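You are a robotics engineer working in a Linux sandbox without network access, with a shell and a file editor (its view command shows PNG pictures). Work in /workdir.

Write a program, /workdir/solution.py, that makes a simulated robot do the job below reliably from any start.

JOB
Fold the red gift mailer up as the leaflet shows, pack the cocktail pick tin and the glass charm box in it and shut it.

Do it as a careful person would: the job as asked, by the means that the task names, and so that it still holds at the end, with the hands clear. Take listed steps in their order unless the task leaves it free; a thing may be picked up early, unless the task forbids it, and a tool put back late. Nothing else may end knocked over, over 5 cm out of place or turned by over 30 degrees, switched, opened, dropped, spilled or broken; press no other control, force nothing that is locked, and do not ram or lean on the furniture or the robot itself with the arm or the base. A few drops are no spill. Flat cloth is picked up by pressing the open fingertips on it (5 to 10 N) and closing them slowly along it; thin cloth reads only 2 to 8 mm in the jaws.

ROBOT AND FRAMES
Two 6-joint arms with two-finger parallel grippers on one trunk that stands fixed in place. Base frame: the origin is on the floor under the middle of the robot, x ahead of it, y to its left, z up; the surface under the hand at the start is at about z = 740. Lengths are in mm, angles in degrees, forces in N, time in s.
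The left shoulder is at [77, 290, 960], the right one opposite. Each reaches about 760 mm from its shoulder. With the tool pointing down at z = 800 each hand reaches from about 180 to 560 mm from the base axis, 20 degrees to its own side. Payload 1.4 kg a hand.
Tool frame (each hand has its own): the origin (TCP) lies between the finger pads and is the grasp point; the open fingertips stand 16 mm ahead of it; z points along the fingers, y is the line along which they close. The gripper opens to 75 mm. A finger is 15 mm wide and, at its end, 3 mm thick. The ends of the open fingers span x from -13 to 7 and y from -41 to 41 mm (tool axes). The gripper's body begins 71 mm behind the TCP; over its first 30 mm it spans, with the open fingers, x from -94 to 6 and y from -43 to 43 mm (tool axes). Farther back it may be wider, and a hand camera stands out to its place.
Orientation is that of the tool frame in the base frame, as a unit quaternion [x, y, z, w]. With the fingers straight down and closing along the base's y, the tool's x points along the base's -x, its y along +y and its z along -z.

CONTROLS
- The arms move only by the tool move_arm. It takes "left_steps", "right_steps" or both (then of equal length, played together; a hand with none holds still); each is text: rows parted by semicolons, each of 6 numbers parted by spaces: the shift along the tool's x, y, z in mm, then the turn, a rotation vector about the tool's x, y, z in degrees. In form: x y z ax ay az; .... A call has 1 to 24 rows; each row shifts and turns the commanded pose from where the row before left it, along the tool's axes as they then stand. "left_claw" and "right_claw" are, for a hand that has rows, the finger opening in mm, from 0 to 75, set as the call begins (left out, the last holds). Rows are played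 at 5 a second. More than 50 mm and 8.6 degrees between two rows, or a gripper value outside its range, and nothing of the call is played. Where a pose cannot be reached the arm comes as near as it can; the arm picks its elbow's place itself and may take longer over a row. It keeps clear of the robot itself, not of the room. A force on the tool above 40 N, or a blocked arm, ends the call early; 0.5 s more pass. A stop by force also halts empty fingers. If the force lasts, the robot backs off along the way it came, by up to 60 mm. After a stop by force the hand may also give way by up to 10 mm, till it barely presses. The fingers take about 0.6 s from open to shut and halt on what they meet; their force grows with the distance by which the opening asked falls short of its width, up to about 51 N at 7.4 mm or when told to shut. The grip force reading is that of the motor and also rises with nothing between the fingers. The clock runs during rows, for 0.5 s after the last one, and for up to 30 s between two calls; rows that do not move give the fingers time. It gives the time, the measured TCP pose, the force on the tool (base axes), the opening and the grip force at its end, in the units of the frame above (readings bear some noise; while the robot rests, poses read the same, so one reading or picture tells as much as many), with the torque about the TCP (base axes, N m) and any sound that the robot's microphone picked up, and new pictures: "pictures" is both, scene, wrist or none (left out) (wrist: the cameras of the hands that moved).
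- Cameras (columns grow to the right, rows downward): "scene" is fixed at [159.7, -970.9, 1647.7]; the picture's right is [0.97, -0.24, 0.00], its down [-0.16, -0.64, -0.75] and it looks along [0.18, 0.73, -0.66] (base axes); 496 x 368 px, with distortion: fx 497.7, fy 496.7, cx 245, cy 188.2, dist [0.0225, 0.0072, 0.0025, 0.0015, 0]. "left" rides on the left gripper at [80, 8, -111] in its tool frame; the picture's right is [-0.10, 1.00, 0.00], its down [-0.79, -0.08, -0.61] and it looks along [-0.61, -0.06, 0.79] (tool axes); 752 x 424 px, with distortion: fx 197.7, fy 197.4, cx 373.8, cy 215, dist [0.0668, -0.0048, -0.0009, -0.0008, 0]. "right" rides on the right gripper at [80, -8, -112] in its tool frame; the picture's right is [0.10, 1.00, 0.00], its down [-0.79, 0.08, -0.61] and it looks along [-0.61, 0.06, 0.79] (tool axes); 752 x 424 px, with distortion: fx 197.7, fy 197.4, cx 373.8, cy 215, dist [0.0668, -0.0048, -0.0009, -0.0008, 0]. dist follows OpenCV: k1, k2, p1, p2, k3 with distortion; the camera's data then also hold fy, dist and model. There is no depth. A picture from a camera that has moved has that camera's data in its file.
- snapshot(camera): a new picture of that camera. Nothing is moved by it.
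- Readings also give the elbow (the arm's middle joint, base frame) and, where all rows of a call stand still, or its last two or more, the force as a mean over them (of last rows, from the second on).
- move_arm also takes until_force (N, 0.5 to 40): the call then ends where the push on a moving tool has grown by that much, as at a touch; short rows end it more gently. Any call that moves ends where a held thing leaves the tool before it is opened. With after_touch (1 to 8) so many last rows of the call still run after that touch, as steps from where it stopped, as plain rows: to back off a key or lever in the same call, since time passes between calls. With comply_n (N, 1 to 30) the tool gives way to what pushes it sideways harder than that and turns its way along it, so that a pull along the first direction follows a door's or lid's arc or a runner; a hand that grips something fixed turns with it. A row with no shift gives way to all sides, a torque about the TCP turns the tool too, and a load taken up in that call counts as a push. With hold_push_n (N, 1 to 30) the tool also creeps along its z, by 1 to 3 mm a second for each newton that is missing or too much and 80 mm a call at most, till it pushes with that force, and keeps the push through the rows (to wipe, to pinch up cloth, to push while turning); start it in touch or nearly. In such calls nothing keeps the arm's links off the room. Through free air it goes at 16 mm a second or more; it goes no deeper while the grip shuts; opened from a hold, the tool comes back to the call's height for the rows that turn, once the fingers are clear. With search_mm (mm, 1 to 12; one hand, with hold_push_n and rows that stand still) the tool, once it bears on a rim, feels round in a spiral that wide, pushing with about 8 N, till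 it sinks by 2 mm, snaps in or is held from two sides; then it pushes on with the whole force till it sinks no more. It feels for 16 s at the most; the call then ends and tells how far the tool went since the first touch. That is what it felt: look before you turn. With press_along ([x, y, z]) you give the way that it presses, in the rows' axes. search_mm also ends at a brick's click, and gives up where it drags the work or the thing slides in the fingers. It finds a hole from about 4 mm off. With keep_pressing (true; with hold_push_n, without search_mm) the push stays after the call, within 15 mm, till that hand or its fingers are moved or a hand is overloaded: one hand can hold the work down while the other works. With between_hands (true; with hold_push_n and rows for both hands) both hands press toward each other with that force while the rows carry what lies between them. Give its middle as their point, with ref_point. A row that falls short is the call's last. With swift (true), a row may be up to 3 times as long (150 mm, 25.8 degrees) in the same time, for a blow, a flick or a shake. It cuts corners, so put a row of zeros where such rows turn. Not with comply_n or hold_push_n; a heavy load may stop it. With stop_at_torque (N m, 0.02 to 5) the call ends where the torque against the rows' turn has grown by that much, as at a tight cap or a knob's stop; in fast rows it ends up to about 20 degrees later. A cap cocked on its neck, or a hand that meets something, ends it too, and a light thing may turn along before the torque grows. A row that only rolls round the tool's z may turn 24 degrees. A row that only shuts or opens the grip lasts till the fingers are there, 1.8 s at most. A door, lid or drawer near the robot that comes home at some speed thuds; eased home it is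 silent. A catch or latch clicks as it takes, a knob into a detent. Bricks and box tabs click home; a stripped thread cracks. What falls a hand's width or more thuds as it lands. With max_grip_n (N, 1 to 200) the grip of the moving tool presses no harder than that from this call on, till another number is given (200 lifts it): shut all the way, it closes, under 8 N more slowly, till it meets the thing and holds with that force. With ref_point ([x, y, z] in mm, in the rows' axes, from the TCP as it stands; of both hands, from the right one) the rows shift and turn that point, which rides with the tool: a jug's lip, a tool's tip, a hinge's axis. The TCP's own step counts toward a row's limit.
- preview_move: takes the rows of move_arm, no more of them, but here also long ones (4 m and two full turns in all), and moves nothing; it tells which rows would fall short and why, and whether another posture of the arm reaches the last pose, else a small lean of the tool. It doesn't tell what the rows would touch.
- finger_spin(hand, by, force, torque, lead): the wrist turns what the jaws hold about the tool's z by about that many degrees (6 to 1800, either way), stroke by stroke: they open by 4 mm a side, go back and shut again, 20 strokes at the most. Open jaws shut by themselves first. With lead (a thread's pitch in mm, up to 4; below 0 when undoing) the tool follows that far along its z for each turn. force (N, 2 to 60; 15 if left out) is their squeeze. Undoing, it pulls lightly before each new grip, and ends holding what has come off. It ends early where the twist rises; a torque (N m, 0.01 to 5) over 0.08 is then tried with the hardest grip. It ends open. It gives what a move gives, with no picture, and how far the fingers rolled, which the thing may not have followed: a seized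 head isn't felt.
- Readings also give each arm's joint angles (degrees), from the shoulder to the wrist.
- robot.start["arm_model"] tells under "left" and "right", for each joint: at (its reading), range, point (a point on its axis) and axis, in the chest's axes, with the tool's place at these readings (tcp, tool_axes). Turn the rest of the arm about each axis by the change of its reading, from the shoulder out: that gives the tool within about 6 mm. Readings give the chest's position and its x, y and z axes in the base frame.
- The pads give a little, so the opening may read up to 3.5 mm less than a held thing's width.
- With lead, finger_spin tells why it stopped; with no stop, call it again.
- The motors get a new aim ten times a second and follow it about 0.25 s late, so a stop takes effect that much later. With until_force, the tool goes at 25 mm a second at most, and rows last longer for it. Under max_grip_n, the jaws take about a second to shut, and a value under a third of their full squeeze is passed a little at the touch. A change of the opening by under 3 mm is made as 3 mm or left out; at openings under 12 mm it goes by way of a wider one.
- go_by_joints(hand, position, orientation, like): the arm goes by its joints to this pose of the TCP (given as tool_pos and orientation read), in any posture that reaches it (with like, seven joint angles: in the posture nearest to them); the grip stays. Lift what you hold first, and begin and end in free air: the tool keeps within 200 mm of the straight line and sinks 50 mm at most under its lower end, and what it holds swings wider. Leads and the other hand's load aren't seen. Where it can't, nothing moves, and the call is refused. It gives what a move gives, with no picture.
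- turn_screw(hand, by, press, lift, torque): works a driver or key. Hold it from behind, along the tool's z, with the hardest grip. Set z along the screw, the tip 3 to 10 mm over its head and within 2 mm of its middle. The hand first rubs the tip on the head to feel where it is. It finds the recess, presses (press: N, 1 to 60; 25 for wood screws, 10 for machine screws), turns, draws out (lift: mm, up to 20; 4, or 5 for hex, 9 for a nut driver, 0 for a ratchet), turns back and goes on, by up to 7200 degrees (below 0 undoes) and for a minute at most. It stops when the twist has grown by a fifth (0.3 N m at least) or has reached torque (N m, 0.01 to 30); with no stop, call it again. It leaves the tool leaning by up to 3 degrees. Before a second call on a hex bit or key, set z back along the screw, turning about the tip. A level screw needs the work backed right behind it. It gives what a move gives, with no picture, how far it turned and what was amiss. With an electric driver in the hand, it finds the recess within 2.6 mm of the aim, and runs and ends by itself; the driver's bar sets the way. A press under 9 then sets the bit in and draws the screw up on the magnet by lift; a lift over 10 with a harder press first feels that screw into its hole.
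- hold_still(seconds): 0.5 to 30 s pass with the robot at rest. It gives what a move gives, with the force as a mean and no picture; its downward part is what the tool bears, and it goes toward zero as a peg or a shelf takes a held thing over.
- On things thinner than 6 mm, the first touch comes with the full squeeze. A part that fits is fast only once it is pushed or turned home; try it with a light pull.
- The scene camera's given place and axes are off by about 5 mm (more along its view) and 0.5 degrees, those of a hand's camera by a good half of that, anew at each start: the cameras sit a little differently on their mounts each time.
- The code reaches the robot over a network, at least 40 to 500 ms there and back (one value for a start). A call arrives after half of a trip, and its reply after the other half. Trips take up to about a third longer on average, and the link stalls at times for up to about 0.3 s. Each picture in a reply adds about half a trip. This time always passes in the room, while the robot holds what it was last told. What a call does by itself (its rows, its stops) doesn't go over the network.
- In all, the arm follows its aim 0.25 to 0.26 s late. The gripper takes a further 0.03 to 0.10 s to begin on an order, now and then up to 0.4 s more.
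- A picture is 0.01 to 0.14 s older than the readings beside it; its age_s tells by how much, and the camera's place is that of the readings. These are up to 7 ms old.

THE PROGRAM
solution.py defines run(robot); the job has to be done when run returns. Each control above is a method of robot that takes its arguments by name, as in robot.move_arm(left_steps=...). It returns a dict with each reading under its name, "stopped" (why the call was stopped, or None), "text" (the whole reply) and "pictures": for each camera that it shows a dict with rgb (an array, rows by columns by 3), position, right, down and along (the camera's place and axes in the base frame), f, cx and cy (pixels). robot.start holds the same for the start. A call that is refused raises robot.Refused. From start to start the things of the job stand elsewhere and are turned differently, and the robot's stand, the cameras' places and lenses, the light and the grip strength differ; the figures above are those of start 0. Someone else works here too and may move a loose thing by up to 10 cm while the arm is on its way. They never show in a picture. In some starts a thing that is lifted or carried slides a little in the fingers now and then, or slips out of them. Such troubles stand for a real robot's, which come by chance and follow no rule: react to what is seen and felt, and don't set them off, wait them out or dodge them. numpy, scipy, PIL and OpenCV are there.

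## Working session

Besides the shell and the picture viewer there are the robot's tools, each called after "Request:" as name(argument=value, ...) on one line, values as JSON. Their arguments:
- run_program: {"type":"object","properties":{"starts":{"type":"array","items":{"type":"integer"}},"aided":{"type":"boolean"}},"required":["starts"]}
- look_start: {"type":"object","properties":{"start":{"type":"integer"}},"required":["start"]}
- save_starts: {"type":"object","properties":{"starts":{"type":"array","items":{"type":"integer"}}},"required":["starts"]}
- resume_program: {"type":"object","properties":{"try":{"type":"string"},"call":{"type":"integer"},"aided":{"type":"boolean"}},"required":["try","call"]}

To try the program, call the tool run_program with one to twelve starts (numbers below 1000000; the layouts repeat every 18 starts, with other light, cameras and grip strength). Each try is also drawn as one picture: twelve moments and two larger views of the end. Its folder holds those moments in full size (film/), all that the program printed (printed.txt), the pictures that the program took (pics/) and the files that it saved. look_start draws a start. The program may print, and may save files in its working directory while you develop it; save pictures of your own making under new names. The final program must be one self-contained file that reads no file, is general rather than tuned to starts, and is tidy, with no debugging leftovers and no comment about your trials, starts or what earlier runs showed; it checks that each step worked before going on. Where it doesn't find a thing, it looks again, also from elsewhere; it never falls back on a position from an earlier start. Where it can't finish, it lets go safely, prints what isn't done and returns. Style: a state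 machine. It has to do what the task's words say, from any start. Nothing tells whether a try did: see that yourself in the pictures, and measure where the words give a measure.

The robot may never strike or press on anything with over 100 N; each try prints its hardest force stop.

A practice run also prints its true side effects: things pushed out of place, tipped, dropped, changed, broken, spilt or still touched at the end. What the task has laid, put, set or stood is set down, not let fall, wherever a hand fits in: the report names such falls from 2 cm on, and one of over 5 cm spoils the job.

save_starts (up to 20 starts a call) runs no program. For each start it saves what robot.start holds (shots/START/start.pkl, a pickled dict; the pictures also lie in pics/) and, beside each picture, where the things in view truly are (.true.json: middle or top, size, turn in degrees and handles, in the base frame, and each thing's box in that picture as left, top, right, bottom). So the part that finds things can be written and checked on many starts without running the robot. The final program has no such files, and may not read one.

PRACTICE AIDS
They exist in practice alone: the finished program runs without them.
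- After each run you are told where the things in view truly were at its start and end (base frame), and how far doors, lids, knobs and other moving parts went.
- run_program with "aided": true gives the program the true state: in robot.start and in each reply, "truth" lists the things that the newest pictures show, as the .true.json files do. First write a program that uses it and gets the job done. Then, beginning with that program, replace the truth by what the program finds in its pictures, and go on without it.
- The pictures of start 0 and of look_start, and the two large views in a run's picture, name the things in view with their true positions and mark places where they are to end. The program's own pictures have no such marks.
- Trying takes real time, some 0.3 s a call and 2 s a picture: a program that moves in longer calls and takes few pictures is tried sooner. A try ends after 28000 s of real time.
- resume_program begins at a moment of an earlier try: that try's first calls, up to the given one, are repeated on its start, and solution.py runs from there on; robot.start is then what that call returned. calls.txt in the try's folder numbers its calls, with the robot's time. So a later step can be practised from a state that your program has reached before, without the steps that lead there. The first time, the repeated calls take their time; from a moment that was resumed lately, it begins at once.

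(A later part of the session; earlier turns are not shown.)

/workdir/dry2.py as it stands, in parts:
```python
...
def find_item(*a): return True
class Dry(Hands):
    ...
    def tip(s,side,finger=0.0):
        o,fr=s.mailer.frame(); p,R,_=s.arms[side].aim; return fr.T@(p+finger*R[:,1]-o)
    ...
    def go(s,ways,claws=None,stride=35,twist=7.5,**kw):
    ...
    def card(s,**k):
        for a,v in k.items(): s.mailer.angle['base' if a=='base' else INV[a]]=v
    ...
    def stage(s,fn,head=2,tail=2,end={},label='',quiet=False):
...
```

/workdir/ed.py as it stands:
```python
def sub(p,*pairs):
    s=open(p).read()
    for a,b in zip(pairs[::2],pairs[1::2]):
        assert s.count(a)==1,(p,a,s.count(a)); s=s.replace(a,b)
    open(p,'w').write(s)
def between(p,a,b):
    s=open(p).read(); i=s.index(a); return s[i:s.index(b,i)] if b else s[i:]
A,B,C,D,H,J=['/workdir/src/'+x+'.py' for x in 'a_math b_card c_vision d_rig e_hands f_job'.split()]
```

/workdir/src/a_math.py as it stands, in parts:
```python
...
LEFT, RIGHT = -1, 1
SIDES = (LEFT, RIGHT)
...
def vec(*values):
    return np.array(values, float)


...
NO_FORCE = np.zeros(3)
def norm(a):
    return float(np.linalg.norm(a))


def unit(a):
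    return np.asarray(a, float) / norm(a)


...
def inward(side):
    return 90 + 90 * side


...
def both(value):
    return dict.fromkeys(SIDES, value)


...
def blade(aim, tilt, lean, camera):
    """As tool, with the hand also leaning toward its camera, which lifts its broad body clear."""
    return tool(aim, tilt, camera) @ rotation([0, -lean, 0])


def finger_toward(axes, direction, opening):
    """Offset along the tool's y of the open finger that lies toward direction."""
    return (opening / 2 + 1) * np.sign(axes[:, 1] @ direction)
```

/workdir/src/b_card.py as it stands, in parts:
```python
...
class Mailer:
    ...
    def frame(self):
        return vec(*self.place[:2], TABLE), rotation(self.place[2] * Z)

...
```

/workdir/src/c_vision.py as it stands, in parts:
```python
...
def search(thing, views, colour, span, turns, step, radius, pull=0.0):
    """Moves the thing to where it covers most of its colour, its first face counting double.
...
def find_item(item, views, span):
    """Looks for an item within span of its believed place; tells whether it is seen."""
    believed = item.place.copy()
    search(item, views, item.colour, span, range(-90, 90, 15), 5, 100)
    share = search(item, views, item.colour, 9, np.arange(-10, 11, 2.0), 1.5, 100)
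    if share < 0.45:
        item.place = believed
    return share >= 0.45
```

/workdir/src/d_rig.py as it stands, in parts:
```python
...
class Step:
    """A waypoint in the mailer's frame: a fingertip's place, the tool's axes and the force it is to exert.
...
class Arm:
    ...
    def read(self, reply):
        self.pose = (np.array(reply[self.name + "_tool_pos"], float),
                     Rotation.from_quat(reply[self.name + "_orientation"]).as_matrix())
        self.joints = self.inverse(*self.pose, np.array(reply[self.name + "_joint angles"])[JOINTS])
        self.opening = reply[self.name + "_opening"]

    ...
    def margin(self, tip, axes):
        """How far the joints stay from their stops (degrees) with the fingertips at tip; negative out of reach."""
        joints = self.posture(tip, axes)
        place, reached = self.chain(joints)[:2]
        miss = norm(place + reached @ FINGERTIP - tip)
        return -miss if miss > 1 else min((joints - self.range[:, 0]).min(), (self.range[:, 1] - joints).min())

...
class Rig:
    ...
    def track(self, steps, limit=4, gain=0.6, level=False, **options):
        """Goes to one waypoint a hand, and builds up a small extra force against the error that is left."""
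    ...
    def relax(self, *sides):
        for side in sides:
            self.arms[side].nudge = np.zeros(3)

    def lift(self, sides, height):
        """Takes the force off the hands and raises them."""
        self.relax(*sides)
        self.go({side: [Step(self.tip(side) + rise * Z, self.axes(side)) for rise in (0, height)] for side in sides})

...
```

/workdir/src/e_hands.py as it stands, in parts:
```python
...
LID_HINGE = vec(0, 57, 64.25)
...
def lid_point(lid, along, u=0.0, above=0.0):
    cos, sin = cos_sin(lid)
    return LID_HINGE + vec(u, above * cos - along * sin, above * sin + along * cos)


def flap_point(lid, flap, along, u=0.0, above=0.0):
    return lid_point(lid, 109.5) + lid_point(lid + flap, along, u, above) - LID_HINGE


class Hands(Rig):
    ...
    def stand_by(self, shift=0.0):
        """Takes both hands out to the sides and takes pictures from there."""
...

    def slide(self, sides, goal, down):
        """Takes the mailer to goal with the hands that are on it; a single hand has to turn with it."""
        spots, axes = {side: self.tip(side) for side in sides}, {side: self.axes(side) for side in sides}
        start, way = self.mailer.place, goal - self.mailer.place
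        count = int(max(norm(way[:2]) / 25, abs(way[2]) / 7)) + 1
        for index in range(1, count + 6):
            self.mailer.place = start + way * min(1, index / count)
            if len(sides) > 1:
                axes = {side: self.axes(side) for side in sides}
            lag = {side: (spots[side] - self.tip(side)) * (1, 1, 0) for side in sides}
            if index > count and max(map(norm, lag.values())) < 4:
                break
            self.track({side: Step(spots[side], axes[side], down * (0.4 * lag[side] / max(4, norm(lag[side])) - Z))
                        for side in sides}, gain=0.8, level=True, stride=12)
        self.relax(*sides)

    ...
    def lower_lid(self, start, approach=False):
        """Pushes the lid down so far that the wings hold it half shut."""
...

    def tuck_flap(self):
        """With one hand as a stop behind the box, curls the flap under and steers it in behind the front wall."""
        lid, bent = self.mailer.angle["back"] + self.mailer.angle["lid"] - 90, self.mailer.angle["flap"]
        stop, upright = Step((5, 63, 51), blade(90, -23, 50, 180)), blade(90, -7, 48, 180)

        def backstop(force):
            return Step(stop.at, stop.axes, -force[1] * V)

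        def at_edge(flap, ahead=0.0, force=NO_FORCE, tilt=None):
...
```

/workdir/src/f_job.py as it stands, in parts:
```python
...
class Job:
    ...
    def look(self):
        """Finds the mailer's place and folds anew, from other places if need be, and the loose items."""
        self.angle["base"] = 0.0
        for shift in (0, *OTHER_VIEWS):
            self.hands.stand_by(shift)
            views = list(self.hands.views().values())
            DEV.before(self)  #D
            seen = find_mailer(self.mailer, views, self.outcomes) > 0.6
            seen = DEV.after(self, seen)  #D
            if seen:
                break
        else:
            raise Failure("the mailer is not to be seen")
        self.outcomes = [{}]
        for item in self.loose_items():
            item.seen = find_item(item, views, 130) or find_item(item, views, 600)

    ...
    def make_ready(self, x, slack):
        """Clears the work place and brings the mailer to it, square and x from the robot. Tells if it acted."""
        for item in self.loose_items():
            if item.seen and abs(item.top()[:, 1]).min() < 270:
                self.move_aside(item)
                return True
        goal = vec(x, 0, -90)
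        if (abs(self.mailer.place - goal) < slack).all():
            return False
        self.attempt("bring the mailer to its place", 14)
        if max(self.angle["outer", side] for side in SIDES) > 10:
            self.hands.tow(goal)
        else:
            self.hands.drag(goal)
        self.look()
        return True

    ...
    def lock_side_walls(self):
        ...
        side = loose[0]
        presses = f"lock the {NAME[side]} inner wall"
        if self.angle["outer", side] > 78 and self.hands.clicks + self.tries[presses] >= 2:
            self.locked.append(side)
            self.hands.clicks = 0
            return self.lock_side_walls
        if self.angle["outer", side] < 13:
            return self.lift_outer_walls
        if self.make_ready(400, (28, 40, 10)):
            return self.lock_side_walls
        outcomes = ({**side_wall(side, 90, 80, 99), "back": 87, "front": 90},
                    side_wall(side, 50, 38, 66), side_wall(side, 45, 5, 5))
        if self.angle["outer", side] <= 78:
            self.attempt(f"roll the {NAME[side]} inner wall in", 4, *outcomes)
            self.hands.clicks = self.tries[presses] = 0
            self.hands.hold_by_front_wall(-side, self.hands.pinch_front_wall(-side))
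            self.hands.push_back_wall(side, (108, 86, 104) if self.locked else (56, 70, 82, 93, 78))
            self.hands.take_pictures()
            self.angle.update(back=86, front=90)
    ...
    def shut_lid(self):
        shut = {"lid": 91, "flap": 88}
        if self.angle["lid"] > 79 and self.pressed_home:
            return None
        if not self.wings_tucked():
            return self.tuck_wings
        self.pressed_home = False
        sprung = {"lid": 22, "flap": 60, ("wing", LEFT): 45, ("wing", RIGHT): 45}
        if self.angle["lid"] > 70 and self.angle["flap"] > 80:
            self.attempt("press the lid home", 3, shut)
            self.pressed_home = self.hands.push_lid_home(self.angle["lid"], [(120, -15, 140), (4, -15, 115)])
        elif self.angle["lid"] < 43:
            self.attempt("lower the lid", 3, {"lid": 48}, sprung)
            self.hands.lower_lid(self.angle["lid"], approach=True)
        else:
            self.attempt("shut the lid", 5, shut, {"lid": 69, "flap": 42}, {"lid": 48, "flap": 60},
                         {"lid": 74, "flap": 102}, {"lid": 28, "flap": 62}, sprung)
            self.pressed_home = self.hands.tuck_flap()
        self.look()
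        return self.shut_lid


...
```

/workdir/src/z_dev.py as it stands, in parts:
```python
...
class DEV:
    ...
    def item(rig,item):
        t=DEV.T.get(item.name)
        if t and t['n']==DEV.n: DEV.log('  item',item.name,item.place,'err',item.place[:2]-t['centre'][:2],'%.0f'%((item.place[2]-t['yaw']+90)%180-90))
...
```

```bash
cd /workdir && cat > e4.py <<'EOF'
from ed import *
sub(J,"item.seen = find_item(item, views, 130) or find_item(item, views, 600)","item.seen = find_item(item, views, 600)")
sub(C,"search(item, views, item.colour, span, range(-90, 90, 15), 5, 100)","search(item, views, item.colour, span, range(-90, 90, 15), 5, 100, pull=0.0005)")
old=between(H,"    def tuck_flap(self):",None)
new='''    def backstop(self, force=NO_FORCE):
        """The left hand's shut fingers behind the back wall, bearing a force that the right hand puts on the box."""
        return Step((5, 62, 51), blade(90, -23, 50, 180), -force[1] * V)

    def box_shift(self):
        """How far the backstop has given way."""
        return np.clip(self.tip(LEFT)[1] - 60, -6, 15) * V

    def tuck_flap(self):
        """With one hand as a stop behind the box, curls the flap under and steers it in behind the front wall."""
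        lid, bent = self.mailer.angle["back"] + self.mailer.angle["lid"] - 90, self.mailer.angle["flap"]
        stop, upright = self.backstop(), blade(90, -7, 48, 180)
        behind = [Step((-160, 85, 125), upright), Step((-40, 82, 90), upright), Step(stop.at + 10 * V, stop.axes)]
        if bent < 42 or lid > 55:
            self.push_flap_edge(lid, bent, behind)
        else:
            self.go({LEFT: behind, RIGHT: Step((130, -65, 185), blade(90, 27, 30, 0))}, claws=both(0), stride=20)
            self.go({LEFT: stop}, stride=4, rest=1)
        self.squeeze_flap()
        self.go({LEFT: [Step((0, 72, 82), upright), Step((-170, 55, 135), upright)]}, stride=20)
        return self.push_lid_home(80)

    def push_flap_edge(self, lid, bent, behind):
        """Pushes the flap's edge toward the lid's hinge, which bends the flap and raises a lid that lies too low."""
        def at_edge(flap, ahead=0.0, force=NO_FORCE, now=None, tilt=None):
            now = now or np.interp(flap, (bent, max(80, bent + 25)), (lid, 50))
            shape = tilt or flap
            axes = blade(90, np.interp(shape, (35, 96), (-2, 14)), np.interp(shape, (35, 96), (42, 36)), 0)
            return Step(flap_point(now, flap, 54, -8) + (0, ahead - 8, -16), axes, force)

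        first = at_edge(bent, -14)
        self.go({LEFT: behind, RIGHT: [Step(first.at + (130, 0, 30), first.axes), first]}, claws=both(0), stride=20)
        self.go({LEFT: self.backstop(), RIGHT: at_edge(bent)}, stride=4, rest=1)
        for flap, strength in ((32, 3), (46, 5), (60, 5), (76, 4), (94, 3.5)):
            if flap > bent + 5:
                force = strength * unit(LID_HINGE - flap_point(lid, flap, 54))
                self.track({LEFT: self.backstop(force), RIGHT: at_edge(flap, max(0, flap - 35) / 10, force)}, 3,
                           stride=5)
        self.relax(*SIDES)
        self.go({LEFT: self.backstop(), RIGHT: [at_edge(80, now=50), at_edge(60, now=49, tilt=70),
                                                at_edge(45, -15, now=48, tilt=70)]}, stride=10)
        self.go({RIGHT: [Step((0, -112, 150), self.axes(RIGHT)), Step((5, -95, 175), blade(90, 27, 30, 0))]}, stride=20)

    def squeeze_flap(self):
        """Takes flap and lid between the fingers, squeezes the flap under and lowers it into the box."""
        def front_finger(at, tilt, opening, force=NO_FORCE):
            axes = blade(90, tilt, 30, 0)
            return Step(at, axes, force, finger_toward(axes, -V, opening))

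        self.go({RIGHT: [front_finger(at, 27, 60) for at in ((5, -75, 172), flap_point(45, 48, 38, 4, 10))]},
                claws={RIGHT: 60}, stride=15)
        for lid, flap, along, tilt, opening, strength, down in (
                (45, 62, 38, 27, 60, 2, 0), (45, 80, 38, 27, 60, 3.5, 0), (46, 97, 38, 27, 60, 4.5, 0),
                (47, 110, 38, 27, 54, 4.5, 0), (49, 120, 38, 27, 44, 4.5, 0), (56, 120, 38, 28, 44, 4, 2),
                (63, 120, 38, 30, 44, 3.5, 3), (69, 120, 37, 30, 44, 3, 3), (74, 115, 27, 22, 44, 2, 3),
                (79, 108, 16, 12, 47, 1, 3)):
            at = flap_point(lid, flap, along, 0, 1.5)
            force = strength * unit(LID_HINGE - at) - down * Z
            self.track({LEFT: self.backstop(0.7 * force),
                        RIGHT: front_finger(at + self.box_shift(), tilt, opening, force)},
                       claws={RIGHT: opening}, stride=5, twist=4, rest=1)
        self.relax(*SIDES)
        self.go({LEFT: self.backstop(), RIGHT: self.on_lid(80, 4)}, claws={RIGHT: 75}, stride=6, rest=2)

    def on_lid(self, lid, down=0.0, offset=NO_FORCE):
        """The rear fingertip of the open right hand on the lid."""
        axes = blade(90, 10, 25, 0)
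        return Step(lid_point(lid, 72, 4, 3) + offset, axes, -down * Z, finger_toward(axes, V, 74))

    def push_lid_home(self, first, approach=False):
        """Presses the lid shut. Tells whether it was felt to come home."""
        way = [self.on_lid(first, 0, offset) for offset in ((120, 0, 55), (0, 0, 30))] if approach else []
        way += [self.on_lid(lid, 5) for lid in np.linspace(first, 89, 3)]
        self.go({RIGHT: way}, stride=10 if approach else 6, rest=1)
        if 62 < self.tip(RIGHT, way[-1].finger)[2] < 74:
            for force in (10, 18):
                self.go({RIGHT: Step(self.tip(RIGHT), way[-1].axes, -force * Z)}, rest=2)
        home = self.tip(RIGHT, way[-1].finger)[2] < 69
        self.lift([RIGHT], 70)
        return home

    def shove(self, goal):
        """Slides the box between the shut fingers of both hands."""
        axes = {side: blade(inward(side), 35, 10, 270) for side in SIDES}
        self.go({side: [Step((side * u, -12, z), axes[side]) for u, z in ((190, 90), (120, 32))] for side in SIDES},
                claws=both(0))
        self.go({side: Step((side * 96, -12, 30), axes[side], -side * 5 * U) for side in SIDES}, stride=6, rest=1)
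        self.slide(SIDES, goal, 1, 5)
        self.go({side: [Step((side * u, -12, z), axes[side]) for u, z in ((120, 32), (190, 90))] for side in SIDES})
'''
sub(H,old,new,
'''    def slide(self, sides, goal, down):''','''    def slide(self, sides, goal, down, squeeze=0.0):''',
'''            self.track({side: Step(spots[side], axes[side], down * (0.4 * lag[side] / max(4, norm(lag[side])) - Z))
                        for side in sides}, gain=0.8, level=True, stride=12)
''','''            forces = {side: down * (0.4 * lag[side] / max(4, norm(lag[side])) - Z) - side * squeeze * U
                      for side in sides}
            self.track({side: Step(spots[side], axes[side], forces[side]) for side in sides},
                       gain=0.8, level=True, stride=12)
''')
sub(J,"""self.hands.push_lid_home(self.angle["lid"], [(120, -15, 140), (4, -15, 115)])""","""self.hands.push_lid_home(self.angle["lid"], approach=True)""",
"""        if max(self.angle["outer", side] for side in SIDES) > 10:
""","""        if len(self.locked) == 2:
            self.hands.shove(goal)
        elif max(self.angle["outer", side] for side in SIDES) > 10:
""",
"""        if self.make_ready(400, (28, 40, 10)):
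            return self.tuck_wings
""","""        if self.make_ready(395, (20, 30, 8)):
            return self.tuck_wings
""",
"""        self.pressed_home = False
        sprung =""","""        self.pressed_home = False
        if self.make_ready(395, (24, 40, 10)):
            return self.shut_lid
        sprung =""")
EOF
python3 e4.py; cat > t36.py <<'EOF'
exec(open('dry2.py').read())
for pl in ((395,0,-90),(419,40,-80),(419,-40,-100),(371,40,-100),(371,-40,-80),(419,40,-100),(371,40,-80)):
    d=Dry(); m=d.mailer; m.place=vec(*pl); d.card(fw=90,bw=89,lfe=90,lbe=90,rfe=90,rbe=90,low=90,row=90,lwt=90,rwt=90,liw=90,riw=90); d.stand_by()
    print('=======',pl)
    d.card(tf=13); d.stage(d.tuck_wings,1,1,dict(l=50,tf=19,llw=88,rlw=88))
    d.stage(d.tuck_flap,1,1,dict(l=90,tf=90))
    d.card(l=48,tf=62); d.stage(d.tuck_flap,1,1,dict(l=90,tf=90),label='retry')
    d.card(l=68,tf=42); d.stage(d.tuck_flap,1,1,dict(l=90,tf=90),label='retry outside')
    if pl[1]: continue
    d.card(l=24,tf=62); d.stage(lambda:d.lower_lid(24,True),1,1,dict(l=48),label='lower')
    d.card(l=76,tf=100); d.stage(lambda:d.push_lid_home(76,True),0,1,dict(l=90,tf=90),label='press')
    for c in (dict(l=0,tf=13,llw=0,rlw=0),dict(l=68,tf=42,llw=88,rlw=88)):
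      for p in ((330,0,-90),(300,60,-105),(470,-80,-75),(495,0,-90),(400,100,-90),(295,0,-90)):
        m.place=vec(*p); d.card(**c); d.stand_by(); d.stage(lambda:d.shove(vec(395,0,-90)),99,0,label=f'shove {p}')
EOF
python3 t36.py
```

```text
======= (395, 0, -90)
## tuck_wings:569
  9/10 lower_lid:606<tuck_wings:588 rF:tf=-3@4/25
## push_flap_edge:640<tuck_flap:623
  25/26 lift:327<push_lid_home:687 rF:l=1@0/10
## retry
  18/19 lift:327<push_lid_home:687 rF:l=1@0/10
## retry outside
  23/24 lift:327<push_lid_home:687 rF:l=1@0/10
## lower
  2/3 lower_lid:606 rF:tf=-3@1/27 rF:l=-0@4/27
## press
  3/4 lift:327<push_lid_home:687 rF:l=1@0/10
## shove (330, 0, -90)
  0/6 shove:693 lB:llw=10@6/6 rB:rlw=10@6/6
  1/6 shove:695 lB:llw=-7@4/4 rB:rlw=-7@4/4 lF:llw=-1@4/4 rF:rlw=-1@4/4
  2/6 slide:97<shove:696 lF:llw=-1@2/2 lB:llw=-7@2/2 rF:rlw=-1@2/2 rB:rlw=-7@2/2
  3/6 slide:97<shove:696 lF:llw=-1@2/2 lB:llw=-7@2/2 rF:rlw=-1@2/2 rB:rlw=-7@2/2
  4/6 slide:97<shove:696 lF:llw=-1@2/2 lB:llw=-7@2/2 rF:rlw=-1@2/2 rB:rlw=-7@2/2
  5/6 shove:697 lF:llw=-1@0/5 lB:llw=-7@0/5 rF:rlw=-1@0/5 rB:rlw=-7@0/5
## shove (300, 60, -105)
  0/8 shove:693 lB:llw=10@6/8 r:plate=-25@8/8 rB:rlw=10@8/8
  1/8 shove:695 lB:llw=-7@4/4 r:plate=-25@0/4 rB:rlw=-7@4/4 lF:llw=-1@4/4 rF:rlw=-1@4/4
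  2/8 slide:97<shove:696 lB:llw=-9@2/3 r:plate=-11@2/3 rF:rfe=-1@0/3 rF:row=-2@0/3 rF:rwt=1@0/3 rF:riw=2@0/3 lF:llw=-3@1/3 rF:rlw=-0@3/3 rB:rlw=-5@3/3
  3/8 slide:97<shove:696 lF:llw=-4@1/3 lB:llw=-10@2/3 r:plate=-6@0/3 rF:rfe=-3@0/3 rF:row=-4@0/3 rF:rwt=1@0/3 rF:riw=1@0/3 rF:rlw=-2@3/3 rB:rlw=-3@3/3
  4/8 slide:97<shove:696 lF:llw=-4@2/3 lB:llw=-9@2/3 r:plate=16@0/3 rF:rfe=-3@0/3 rF:row=-3@1/3 rF:rwt=0@0/3 rF:riw=-1@0/3 rB:rlw=1@3/3 rF:rlw=-1@3/3
  5/8 slide:97<shove:696 lF:llw=-3@2/3 lB:llw=-8@2/3 rF:rfe=-3@0/3 rF:row=-3@1/3 rF:rwt=0@0/3 rF:riw=-2@0/3 lF:low=3@2/3 rF:rlw=3@3/3 rB:rlw=4@3/3
  6/8 slide:97<shove:696 lF:llw=-3@2/3 lB:llw=-7@1/3 rF:rfe=-3@1/3 rF:row=-3@1/3 rF:rwt=0@0/3 rF:riw=-3@0/3 lF:low=2@2/3 rB:rlw=8@3/3
  7/8 shove:697 lF:low=2@0/6 lF:llw=-4@1/6 lB:llw=-8@1/6 rF:row=2@0/6 rB:rlw=8@1/6
## shove (470, -80, -75)
  0/8 shove:693 lB:llw=10@8/8 rB:rlw=10@8/8
  1/8 shove:695 lB:llw=-7@4/4 rB:rlw=-7@4/4 lF:llw=-1@4/4 rF:rlw=-1@4/4
  2/8 slide:97<shove:696 lF:lfe=-3@1/3 lF:lbe=2@0/3 lF:low=-3@1/3 lF:lwt=-1@0/3 lF:liw=-2@0/3 lF:llw=-3@1/3 lB:llw=-9@0/3 rB:rlw=-9@3/3 rF:rlw=-3@1/3
  3/8 slide:97<shove:696 lF:lfe=-3@1/3 lF:lbe=2@0/3 lF:low=-3@1/3 lF:lwt=-1@0/3 lF:liw=-3@0/3 lF:llw=-3@0/3 lB:llw=-10@0/3 rB:rlw=-10@3/3 rF:rlw=-4@3/3
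  4/8 slide:97<shove:696 lF:lfe=-3@1/3 lF:lbe=1@0/3 lF:low=-4@1/3 lF:lwt=-1@0/3 lF:liw=-3@0/3 lF:llw=-4@0/3 lB:llw=-9@0/3 rF:rlw=-4@3/3 rB:rlw=-9@3/3
  5/8 slide:97<shove:696 lF:lfe=-3@1/3 lF:lbe=-0@0/3 lF:low=-4@0/3 lF:lwt=-1@0/3 lF:liw=-2@0/3 lF:llw=-3@0/3 lB:llw=-8@0/3 rF:rlw=-3@3/3 rB:rlw=-9@0/3 rF:row=3@3/3
  6/8 slide:97<shove:696 lF:lfe=-3@1/3 lF:lbe=-1@0/3 lF:low=-3@1/3 lF:lwt=-1@0/3 lF:liw=-2@0/3 lF:llw=-2@1/3 lB:llw=-6@0/3 rF:rlw=-4@2/3 rB:rlw=-7@0/3 rF:row=2@3/3
  7/8 shove:697 lF:low=2@0/6 lB:llw=8@1/6 rF:row=2@0/6 rF:rlw=-4@1/6 rB:rlw=-8@1/6
## shove (495, 0, -90)
  0/8 shove:693 lB:llw=10@7/7 rB:rlw=10@7/7
  1/8 shove:695 lB:llw=-7@4/4 rB:rlw=-7@4/4 lF:llw=-1@4/4 rF:rlw=-1@4/4
  2/8 slide:97<shove:696 lF:llw=-4@0/2 lB:llw=-7@2/2 rF:rlw=-4@0/2 rB:rlw=-7@2/2
  3/8 slide:97<shove:696 lF:llw=-4@0/2 lB:llw=-7@2/2 rF:rlw=-4@0/2 rB:rlw=-7@2/2
  4/8 slide:97<shove:696 lF:llw=-4@0/2 lB:llw=-7@2/2 rF:rlw=-4@0/2 rB:rlw=-7@2/2
  5/8 slide:97<shove:696 lF:llw=-4@0/2 lB:llw=-7@2/2 rF:rlw=-4@0/2 rB:rlw=-7@2/2
  6/8 slide:97<shove:696 lF:llw=-4@0/2 lB:llw=-7@2/2 rF:rlw=-4@0/2 rB:rlw=-7@2/2
  7/8 shove:697 lF:llw=-1@0/5 lB:llw=-7@0/5 rF:rlw=-1@0/5 rB:rlw=-7@0/5
## shove (400, 100, -90)
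  0/8 shove:693 lB:llw=10@6/7 rB:rlw=10@7/7
  1/8 shove:695 lB:llw=-7@4/4 rB:rlw=-7@4/4 lF:llw=-1@4/4 rF:rlw=-1@4/4
  2/8 slide:97<shove:696 lB:llw=-7@2/2 rF:rfe=-3@1/2 rF:rbe=1@0/2 rF:row=-3@1/2 rF:rwt=-1@0/2 rF:riw=-4@0/2 rF:rlw=-2@0/2 rB:rlw=-8@0/2 lF:llw=-1@1/2
  3/8 slide:97<shove:696 lB:llw=-7@2/2 rF:rfe=-3@1/2 rF:rbe=1@0/2 rF:row=-3@1/2 rF:rwt=-1@0/2 rF:riw=-4@0/2 rF:rlw=-2@0/2 rB:rlw=-8@0/2 lF:llw=-1@1/2
  4/8 slide:97<shove:696 lB:llw=-7@2/2 rF:rfe=-3@1/2 rF:rbe=1@0/2 rF:row=-3@1/2 rF:rwt=-1@0/2 rF:riw=-4@0/2 rF:rlw=-2@0/2 rB:rlw=-8@0/2 lF:llw=-1@1/2
  5/8 slide:97<shove:696 lB:llw=-7@2/2 rF:rfe=-3@1/2 rF:rbe=1@0/2 rF:row=-3@1/2 rF:rwt=-1@0/2 rF:riw=-4@0/2 rF:rlw=-2@0/2 rB:rlw=-8@0/2 lF:llw=-1@1/2
  6/8 slide:97<shove:696 lB:llw=-7@2/2 rF:rfe=-3@1/2 rF:rbe=1@0/2 rF:row=-3@1/2 rF:rwt=-1@0/2 rF:riw=-4@0/2 rF:rlw=-2@0/2 rB:rlw=-8@0/2 lF:llw=-1@1/2
  7/8 shove:697 lF:llw=-1@0/6 lB:llw=-7@0/6 rF:rlw=-1@0/6 rB:rlw=-7@0/6
## shove (295, 0, -90)
  0/8 shove:693 l:plate=-2@6/6 r:plate=-2@6/6 lB:llw=10@6/6 rB:rlw=10@6/6
  1/8 shove:695 l:plate=-2@0/4 lB:llw=-7@4/4 r:plate=-2@0/4 rB:rlw=-7@4/4 lF:llw=-1@4/4 rF:rlw=-1@4/4
  2/8 slide:97<shove:696 l:plate=2@0/2 r:plate=2@0/2 lF:llw=-1@2/2 lB:llw=-7@2/2 rF:rlw=-1@2/2 rB:rlw=-7@2/2
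  3/8 slide:97<shove:696 lF:llw=-1@2/2 lB:llw=-7@2/2 rF:rlw=-1@2/2 rB:rlw=-7@2/2
  4/8 slide:97<shove:696 lF:llw=-1@2/2 lB:llw=-7@2/2 rF:rlw=-1@2/2 rB:rlw=-7@2/2
  5/8 slide:97<shove:696 lF:llw=-1@2/2 lB:llw=-7@2/2 rF:rlw=-1@2/2 rB:rlw=-7@2/2
  6/8 slide:97<shove:696 lF:llw=-1@2/2 lB:llw=-7@2/2 rF:rlw=-1@2/2 rB:rlw=-7@2/2
  7/8 shove:697 lF:llw=-1@0/5 lB:llw=-7@0/5 rF:rlw=-1@0/5 rB:rlw=-7@0/5
## shove (330, 0, -90)
## shove (300, 60, -105)
  0/8 shove:693 r:plate=-25@8/8
  1/8 shove:695 r:plate=-25@0/4
  2/8 slide:97<shove:696 r:plate=-11@2/3 rF:rfe=-1@0/3 rF:row=-2@0/3 rF:rwt=1@0/3 rF:riw=2@0/3
  3/8 slide:97<shove:696 r:plate=-6@0/3 rF:rfe=-3@0/3 rF:row=-4@0/3 rF:rwt=1@0/3 rF:riw=1@0/3
  4/8 slide:97<shove:696 r:plate=16@0/3 rF:rfe=-3@0/3 rF:row=-3@1/3 rF:rwt=0@0/3 rF:riw=-1@0/3
  5/8 slide:97<shove:696 rF:rfe=-3@0/3 rF:row=-3@1/3 rF:rwt=0@0/3 rF:riw=-2@0/3 lF:low=3@2/3
  6/8 slide:97<shove:696 rF:rfe=-3@1/3 rF:row=-3@1/3 rF:rwt=0@0/3 rF:riw=-3@0/3 rF:rlw=3@0/3 lF:low=2@2/3
  7/8 shove:697 lF:low=2@0/6 rF:row=2@0/6
## shove (470, -80, -75)
  2/8 slide:97<shove:696 lF:lfe=-3@1/3 lF:lbe=2@0/3 lF:low=-3@1/3 lF:lwt=-1@0/3 lF:liw=-2@0/3 lF:llw=-3@0/3
  3/8 slide:97<shove:696 lF:lfe=-3@1/3 lF:lbe=2@0/3 lF:low=-3@1/3 lF:lwt=-1@0/3 lF:liw=-3@0/3 lF:llw=-3@0/3
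  4/8 slide:97<shove:696 lF:lfe=-3@1/3 lF:lbe=1@0/3 lF:low=-4@1/3 lF:lwt=-1@0/3 lF:liw=-3@0/3 lF:llw=-3@0/3
  5/8 slide:97<shove:696 lF:lfe=-3@1/3 lF:lbe=-0@0/3 lF:low=-4@0/3 lF:lwt=-1@0/3 lF:liw=-2@0/3 lF:llw=-3@0/3 rF:row=3@3/3
  6/8 slide:97<shove:696 lF:lfe=-3@1/3 lF:lbe=-1@0/3 lF:low=-3@1/3 lF:lwt=-1@0/3 lF:liw=-2@0/3 lF:llw=-2@0/3 rF:row=2@3/3
  7/8 shove:697 lF:low=2@0/6 rF:row=2@0/6
## shove (495, 0, -90)
## shove (400, 100, -90)
  2/8 slide:97<shove:696 rF:rfe=-3@1/2 rF:rbe=1@0/2 rF:row=-3@1/2 rF:rwt=-1@0/2 rF:riw=-4@0/2 rF:rlw=-3@0/2
  3/8 slide:97<shove:696 rF:rfe=-3@1/2 rF:rbe=1@0/2 rF:row=-3@1/2 rF:rwt=-1@0/2 rF:riw=-4@0/2 rF:rlw=-3@0/2
  4/8 slide:97<shove:696 rF:rfe=-3@1/2 rF:rbe=1@0/2 rF:row=-3@1/2 rF:rwt=-1@0/2 rF:riw=-4@0/2 rF:rlw=-3@0/2
  5/8 slide:97<shove:696 rF:rfe=-3@1/2 rF:rbe=1@0/2 rF:row=-3@1/2 rF:rwt=-1@0/2 rF:riw=-4@0/2 rF:rlw=-3@0/2
  6/8 slide:97<shove:696 rF:rfe=-3@1/2 rF:rbe=1@0/2 rF:row=-3@1/2 rF:rwt=-1@0/2 rF:riw=-4@0/2 rF:rlw=-3@0/2
## shove (295, 0, -90)
  0/8 shove:693 l:plate=-2@6/6 r:plate=-2@6/6
  1/8 shove:695 l:plate=-2@0/4 r:plate=-2@0/4
  2/8 slide:97<shove:696 l:plate=2@0/2 r:plate=2@0/2
======= (419, 40, -80)
## tuck_wings:569
  0/10 tuck_wings:569 rJ4=8@14/14
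  1/10 tuck_wings:571 rJ4=8@0/5
  9/10 lower_lid:606<tuck_wings:588 rF:tf=-3@4/25
## push_flap_edge:640<tuck_flap:623
  25/26 lift:327<push_lid_home:687 rF:l=1@0/10
## retry
  18/19 lift:327<push_lid_home:687 rF:l=1@0/10
## retry outside
  23/24 lift:327<push_lid_home:687 rF:l=1@0/10
======= (419, -40, -100)
## tuck_wings:569
  0/10 tuck_wings:569 lJ4=8@14/14
  1/10 tuck_wings:571 lJ4=8@0/5
  7/10 tuck_wings:585 lJ4=9@22/22
  9/10 lower_lid:606<tuck_wings:588 rF:tf=-3@4/25
  10/10 stand_by:35 lJ4=9@0/10
## push_flap_edge:640<tuck_flap:623
  0/26 push_flap_edge:640<tuck_flap:623 lJ4=-50@10/20 lF:bw=-2@19/20 lF:l=-4@20/20
  1/26 push_flap_edge:641<tuck_flap:623 lJ4=-50@0/4
  2/26 push_flap_edge:645<tuck_flap:623 lJ4=-50@0/3
  3/26 push_flap_edge:645<tuck_flap:623 lJ4=-50@0/3
  4/26 push_flap_edge:645<tuck_flap:623 lJ4=-50@0/3
  5/26 push_flap_edge:645<tuck_flap:623 lJ4=-50@0/4
  6/26 push_flap_edge:645<tuck_flap:623 lJ4=-50@0/4
  7/26 push_flap_edge:648<tuck_flap:623 lJ4=-50@0/7
  10/26 squeeze_flap:667<tuck_flap:627 lJ4=-50@0/4
  11/26 squeeze_flap:667<tuck_flap:627 lJ4=-50@0/3
  12/26 squeeze_flap:667<tuck_flap:627 lJ4=-50@0/3 apart=7@3/3
  13/26 squeeze_flap:667<tuck_flap:627 lJ4=-50@0/2 apart=3@2/2
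  14/26 squeeze_flap:667<tuck_flap:627 lJ4=-50@0/2 apart=5@1/2
  15/26 squeeze_flap:667<tuck_flap:627 lJ4=-50@0/3 apart=5@0/3
  16/26 squeeze_flap:667<tuck_flap:627 lJ4=-50@0/3 apart=11@0/3
  17/26 squeeze_flap:667<tuck_flap:627 lJ4=-50@0/2 apart=16@0/2
  18/26 squeeze_flap:667<tuck_flap:627 lJ4=-50@0/2 apart=18@0/2
  19/26 squeeze_flap:667<tuck_flap:627 lJ4=-50@0/3
  20/26 squeeze_flap:671<tuck_flap:627 lJ4=-50@0/5 apart=12@0/5
  21/26 tuck_flap:628 lJ4=-50@0/12 lJ3=-50@1/12
  25/26 lift:327<push_lid_home:687 rF:l=1@0/10
  26/26 stand_by:35 lJ4=4@0/10
## retry
  0/19 tuck_flap:625 lJ4=-50@10/20 lF:bw=-2@19/20 lF:l=-3@20/20 lB:l=9@20/20 lB:llw=9@20/20
  1/19 tuck_flap:626 lJ4=-50@0/3
  3/19 squeeze_flap:667<tuck_flap:627 lJ4=-50@0/4
  4/19 squeeze_flap:667<tuck_flap:627 lJ4=-50@0/3
  5/19 squeeze_flap:667<tuck_flap:627 lJ4=-50@0/3 apart=7@3/3
  6/19 squeeze_flap:667<tuck_flap:627 lJ4=-50@0/2 apart=3@2/2
  7/19 squeeze_flap:667<tuck_flap:627 lJ4=-50@0/2 apart=5@1/2
  8/19 squeeze_flap:667<tuck_flap:627 lJ4=-50@0/3 apart=5@0/3
  9/19 squeeze_flap:667<tuck_flap:627 lJ4=-50@0/3 apart=11@0/3
  10/19 squeeze_flap:667<tuck_flap:627 lJ4=-50@0/2 apart=16@0/2
  11/19 squeeze_flap:667<tuck_flap:627 lJ4=-50@0/2 apart=18@0/2
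  12/19 squeeze_flap:667<tuck_flap:627 lJ4=-50@0/3
  13/19 squeeze_flap:671<tuck_flap:627 lJ4=-50@0/5 apart=12@0/5
  14/19 tuck_flap:628 lJ4=-50@0/12 lJ3=-50@1/12
  18/19 lift:327<push_lid_home:687 rF:l=1@0/10
  19/19 stand_by:35 lJ4=4@0/10
## retry outside
  0/24 push_flap_edge:640<tuck_flap:623 lJ4=-50@10/20 lF:bw=-2@19/20 lF:l=-3@19/20
  1/24 push_flap_edge:641<tuck_flap:623 lJ4=-50@0/4
  2/24 push_flap_edge:645<tuck_flap:623 lJ4=-50@0/3
  3/24 push_flap_edge:645<tuck_flap:623 lJ4=-50@0/3
  4/24 push_flap_edge:645<tuck_flap:623 lJ4=-50@0/4
  5/24 push_flap_edge:648<tuck_flap:623 lJ4=-50@0/7
  8/24 squeeze_flap:667<tuck_flap:627 lJ4=-50@0/4
  9/24 squeeze_flap:667<tuck_flap:627 lJ4=-50@0/3
  10/24 squeeze_flap:667<tuck_flap:627 lJ4=-50@0/3 apart=7@3/3
  11/24 squeeze_flap:667<tuck_flap:627 lJ4=-50@0/2 apart=3@2/2
  12/24 squeeze_flap:667<tuck_flap:627 lJ4=-50@0/2 apart=5@1/2
  13/24 squeeze_flap:667<tuck_flap:627 lJ4=-50@0/3 apart=5@0/3
  14/24 squeeze_flap:667<tuck_flap:627 lJ4=-50@0/3 apart=11@0/3
  15/24 squeeze_flap:667<tuck_flap:627 lJ4=-50@0/2 apart=16@0/2
  16/24 squeeze_flap:667<tuck_flap:627 lJ4=-50@0/2 apart=18@0/2
  17/24 squeeze_flap:667<tuck_flap:627 lJ4=-50@0/3
  18/24 squeeze_flap:671<tuck_flap:627 lJ4=-50@0/5 apart=12@0/5
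  19/24 tuck_flap:628 lJ4=-50@0/12 lJ3=-50@1/12
  23/24 lift:327<push_lid_home:687 rF:l=1@0/10
  24/24 stand_by:35 lJ4=4@0/10
======= (371, 40, -100)
## tuck_wings:569
  0/10 tuck_wings:569 lJ4=8@11/14
  2/10 tuck_wings:573 r:plate=-5@25/27 lJ3=7@27/27 l:plate=16@27/27
  3/10 tuck_wings:577 r:plate=4@0/2
  4/10 tuck_wings:579 r:plate=-18@7/24
  6/10 tuck_wings:583 lJ3=7@0/2 l:plate=16@0/2 lJ4=1@2/2
  7/10 tuck_wings:585 lJ4=1@0/22 l:plate=18@0/22 lJ3=-1@3/22
  9/10 lower_lid:606<tuck_wings:588 rF:tf=-3@4/25
## push_flap_edge:640<tuck_flap:623
  0/26 push_flap_edge:640<tuck_flap:623 lJ4=3@10/20
  21/26 tuck_flap:628 lJ4=5@12/12
  25/26 lift:327<push_lid_home:687 rF:l=1@0/10
  26/26 stand_by:35 lJ4=5@0/10
## retry
  0/19 tuck_flap:625 lJ4=3@10/20
  14/19 tuck_flap:628 lJ4=5@12/12
  18/19 lift:327<push_lid_home:687 rF:l=1@0/10
  19/19 stand_by:35 lJ4=5@0/10
## retry outside
  0/24 push_flap_edge:640<tuck_flap:623 lJ4=3@10/20
  19/24 tuck_flap:628 lJ4=5@12/12
  23/24 lift:327<push_lid_home:687 rF:l=1@0/10
  24/24 stand_by:35 lJ4=5@0/10
======= (371, -40, -80)
## tuck_wings:569
  0/10 tuck_wings:569 rJ4=8@11/14
  2/10 tuck_wings:573 l:plate=-5@25/27 rJ3=7@27/27 r:plate=16@27/27
  3/10 tuck_wings:577 rJ3=7@0/2 r:plate=16@0/2 rJ4=1@2/2
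  4/10 tuck_wings:579 rJ4=1@0/24 r:plate=18@0/24 rJ3=-2@4/24
  6/10 tuck_wings:583 l:plate=4@0/2
  7/10 tuck_wings:585 l:plate=-16@6/22
  9/10 lower_lid:606<tuck_wings:588 rF:tf=-3@4/25
## push_flap_edge:640<tuck_flap:623
  25/26 lift:327<push_lid_home:687 rF:l=1@0/10
## retry
  18/19 lift:327<push_lid_home:687 rF:l=1@0/10
## retry outside
  23/24 lift:327<push_lid_home:687 rF:l=1@0/10
======= (419, 40, -100)
## tuck_wings:569
  0/10 tuck_wings:569 lJ4=2@11/14
  1/10 tuck_wings:571 lJ4=3@0/5
  6/10 tuck_wings:583 lJ4=6@2/2
  7/10 tuck_wings:585 lJ4=4@22/22 lJ3=8@4/22
  9/10 lower_lid:606<tuck_wings:588 rF:tf=-3@4/25
  10/10 stand_by:35 lJ4=4@0/10
## push_flap_edge:640<tuck_flap:623
  0/26 push_flap_edge:640<tuck_flap:623 lJ4=-50@10/20 lF:bw=-3@20/20 lF:l=-3@20/20
  1/26 push_flap_edge:641<tuck_flap:623 lJ4=-50@0/4
  2/26 push_flap_edge:645<tuck_flap:623 lJ4=-50@0/3
  3/26 push_flap_edge:645<tuck_flap:623 lJ4=-50@0/3
  4/26 push_flap_edge:645<tuck_flap:623 lJ4=-50@0/3
  5/26 push_flap_edge:645<tuck_flap:623 lJ4=-50@0/4
  6/26 push_flap_edge:645<tuck_flap:623 lJ4=-50@0/4
  7/26 push_flap_edge:648<tuck_flap:623 lJ4=-50@0/7
  10/26 squeeze_flap:667<tuck_flap:627 lJ4=-50@0/4
  11/26 squeeze_flap:667<tuck_flap:627 lJ4=-50@0/3
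  12/26 squeeze_flap:667<tuck_flap:627 lJ4=-50@0/3 apart=18@3/3
  13/26 squeeze_flap:667<tuck_flap:627 lJ4=-50@0/2 apart=15@2/2
  14/26 squeeze_flap:667<tuck_flap:627 lJ4=-50@0/2 apart=15@2/2
  15/26 squeeze_flap:667<tuck_flap:627 lJ4=-50@0/3 apart=15@0/3
  16/26 squeeze_flap:667<tuck_flap:627 lJ4=-50@0/3
  17/26 squeeze_flap:667<tuck_flap:627 lJ4=-50@0/2
  18/26 squeeze_flap:667<tuck_flap:627 lJ4=-50@0/2
  19/26 squeeze_flap:667<tuck_flap:627 lJ4=-50@0/3
  20/26 squeeze_flap:671<tuck_flap:627 lJ4=-50@0/5
  21/26 tuck_flap:628 lJ4=-50@0/12
  25/26 lift:327<push_lid_home:687 rF:l=1@0/10
  26/26 stand_by:35 lJ4=-8@0/10
## retry
  0/19 tuck_flap:625 lJ4=-50@10/20 lF:bw=-3@20/20 lF:l=-3@20/20
  1/19 tuck_flap:626 lJ4=-50@0/3
  3/19 squeeze_flap:667<tuck_flap:627 lJ4=-50@0/4
  4/19 squeeze_flap:667<tuck_flap:627 lJ4=-50@0/3
  5/19 squeeze_flap:667<tuck_flap:627 lJ4=-50@0/3 apart=18@3/3
  6/19 squeeze_flap:667<tuck_flap:627 lJ4=-50@0/2 apart=15@2/2
  7/19 squeeze_flap:667<tuck_flap:627 lJ4=-50@0/2 apart=15@2/2
  8/19 squeeze_flap:667<tuck_flap:627 lJ4=-50@0/3 apart=15@0/3
  9/19 squeeze_flap:667<tuck_flap:627 lJ4=-50@0/3
  10/19 squeeze_flap:667<tuck_flap:627 lJ4=-50@0/2
  11/19 squeeze_flap:667<tuck_flap:627 lJ4=-50@0/2
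  12/19 squeeze_flap:667<tuck_flap:627 lJ4=-50@0/3
  13/19 squeeze_flap:671<tuck_flap:627 lJ4=-50@0/5
  14/19 tuck_flap:628 lJ4=-50@0/12
  18/19 lift:327<push_lid_home:687 rF:l=1@0/10
  19/19 stand_by:35 lJ4=-8@0/10
## retry outside
  0/24 push_flap_edge:640<tuck_flap:623 lJ4=-50@10/20 lF:bw=-3@20/20 lF:l=-2@20/20
  1/24 push_flap_edge:641<tuck_flap:623 lJ4=-50@0/4
  2/24 push_flap_edge:645<tuck_flap:623 lJ4=-50@0/3
  3/24 push_flap_edge:645<tuck_flap:623 lJ4=-50@0/3
  4/24 push_flap_edge:645<tuck_flap:623 lJ4=-50@0/4
  5/24 push_flap_edge:648<tuck_flap:623 lJ4=-50@0/7
  8/24 squeeze_flap:667<tuck_flap:627 lJ4=-50@0/4
  9/24 squeeze_flap:667<tuck_flap:627 lJ4=-50@0/3
  10/24 squeeze_flap:667<tuck_flap:627 lJ4=-50@0/3 apart=18@3/3
  11/24 squeeze_flap:667<tuck_flap:627 lJ4=-50@0/2 apart=15@2/2
  12/24 squeeze_flap:667<tuck_flap:627 lJ4=-50@0/2 apart=15@2/2
  13/24 squeeze_flap:667<tuck_flap:627 lJ4=-50@0/3 apart=15@0/3
  14/24 squeeze_flap:667<tuck_flap:627 lJ4=-50@0/3
  15/24 squeeze_flap:667<tuck_flap:627 lJ4=-50@0/2
  16/24 squeeze_flap:667<tuck_flap:627 lJ4=-50@0/2
  17/24 squeeze_flap:667<tuck_flap:627 lJ4=-50@0/3
  18/24 squeeze_flap:671<tuck_flap:627 lJ4=-50@0/5
  19/24 tuck_flap:628 lJ4=-50@0/12
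  23/24 lift:327<push_lid_home:687 rF:l=1@0/10
  24/24 stand_by:35 lJ4=-8@0/10
======= (371, 40, -80)
## tuck_wings:569
  2/10 tuck_wings:573 l:plate=-6@25/27 r:plate=17@27/27
  3/10 tuck_wings:577 r:plate=17@0/2
  6/10 tuck_wings:583 l:plate=4@0/2
  7/10 tuck_wings:585 l:plate=-15@6/22 lJ3=9@7/22
  9/10 lower_lid:606<tuck_wings:588 rF:tf=-3@4/25
## push_flap_edge:640<tuck_flap:623
  25/26 lift:327<push_lid_home:687 rF:l=1@0/10
## retry
  18/19 lift:327<push_lid_home:687 rF:l=1@0/10
## retry outside
  23/24 lift:327<push_lid_home:687 rF:l=1@0/10
```

```bash
cd /workdir && cat > t46.py <<'EOF'
exec(open('dry2.py').read())
for i in (10,):
  d=Dry(i); m=d.mailer
  for tilt in (-23,-16):
   for y in (-20,0,20):
    for yaw in (-95,-90,-85):
        o=''
        for x in range(380,426,5):
            m.place=vec(x,y,yaw); org,fr=m.frame(); o+=' %4.0f'%d.arms[LEFT].margin(org+fr@vec(5,68,51),fr@blade(90,tilt,50,180))
        print(tilt,y,yaw,o)
EOF
python3 t46.py; for d in runs/087_start*; do awk '/slide.*tow/{t=1} /^===/{if(t){print prev " -> " $0; t=0}; prev=$3" "$6$7","$8","$9}' $d/out.txt | cut -c1-120; done | head -20; for d in runs/088_start* runs/087_start*; do grep -E "=== .* (tuck_wings|shut_lid)" $d/out.txt | head -1 | cut -c1-70; done
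```

```text
-23 -20 -95    32   30   27   25   22   19   15   -3  -16  -20
-23 -20 -90    35   35   35   35   35   34   32   30   27   24
-23 -20 -85    36   36   36   36   36   36   36   35   35   35
-23 0 -95    30   28   26   24   22   19   16   11   -5  -17
-23 0 -90    35   35   35   35   35   33   31   29   27   24
-23 0 -85    35   35   35   35   35   35   35   35   35   35
-23 20 -95    29   27   25   23   21   18   16   12    7   -7
-23 20 -90    34   34   34   34   33   31   29   27   25   23
-23 20 -85    35   35   35   35   35   35   35   35   35   35
-16 -20 -95    37   37   37   37   37   36   35   32   30   28
-16 -20 -90    38   38   38   38   38   38   38   38   38   38
-16 -20 -85    40   39   39   39   39   39   39   39   39   39
-16 0 -95    37   37   37   37   37   35   34   32   30   27
-16 0 -90    38   37   37   37   37   37   37   37   37   37
-16 0 -85    39   39   39   39   38   38   38   38   38   38
-16 20 -95    36   36   36   36   36   34   32   30   29   26
-16 20 -90    37   37   37   37   37   37   37   37   37   37
-16 20 -85    38   38   38   38   38   38   38   38   38   38
=== 450 tuck_wings t=1029 real=1622 [388.6  -0.8 -87.8] fw=89 bw=89 l=
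=== 413 tuck_wings t=984 real=1548 [402.1   4.8 -89. ] fw=89 bw=89 lfe
=== 373 tuck_wings t=805 real=1359 [404.5  -4.9 -90. ] fw=89 bw=89 lfe
=== 377 tuck_wings t=864 real=1442 [401.6   3.5 -88.8] fw=89 bw=89 lfe
=== 409 tuck_wings t=875 real=1397 [397.    4.4 -90.6] fw=89 bw=89 lfe
=== 413 tuck_wings t=921 real=1518 [410.2   5.3 -91.2] fw=90 bw=89 lfe
=== 371 tuck_wings t=840 real=1402 [398.8   2.5 -89.5] fw=90 bw=89 lfe
=== 385 tuck_wings t=936 real=1488 [420.9   5.5 -91.7] fw=89 bw=89 lfe
=== 423 tuck_wings t=1046 real=1647 [403.5  -1.9 -91. ] fw=90 bw=89 lf
=== 404 tuck_wings t=853 real=1177 [398.7   7.8 -89.8] fw=89 bw=89 lfe
=== 368 tuck_wings t=828 real=1132 [390.6   5.9 -90.1] fw=90 bw=89 lfe
=== 372 tuck_wings t=852 real=1160 [397.   -3.1 -90.4] fw=89 bw=89 lfe
=== 374 tuck_wings t=808 real=1118 [400.4   8.3 -90.1] fw=89 bw=89 lfe
=== 405 tuck_wings t=860 real=1173 [405.3  -7.3 -92.1] fw=89 bw=89 lfe
=== 385 tuck_wings t=958 real=1286 [419.3  10.2 -89.6] fw=89 bw=89 lfe
=== 414 tuck_wings t=840 real=1140 [397.6   4.4 -88.5] fw=89 bw=89 lfe
=== 392 tuck_wings t=793 real=1045 [395.6   3.2 -90.8] fw=89 bw=89 lfe
```

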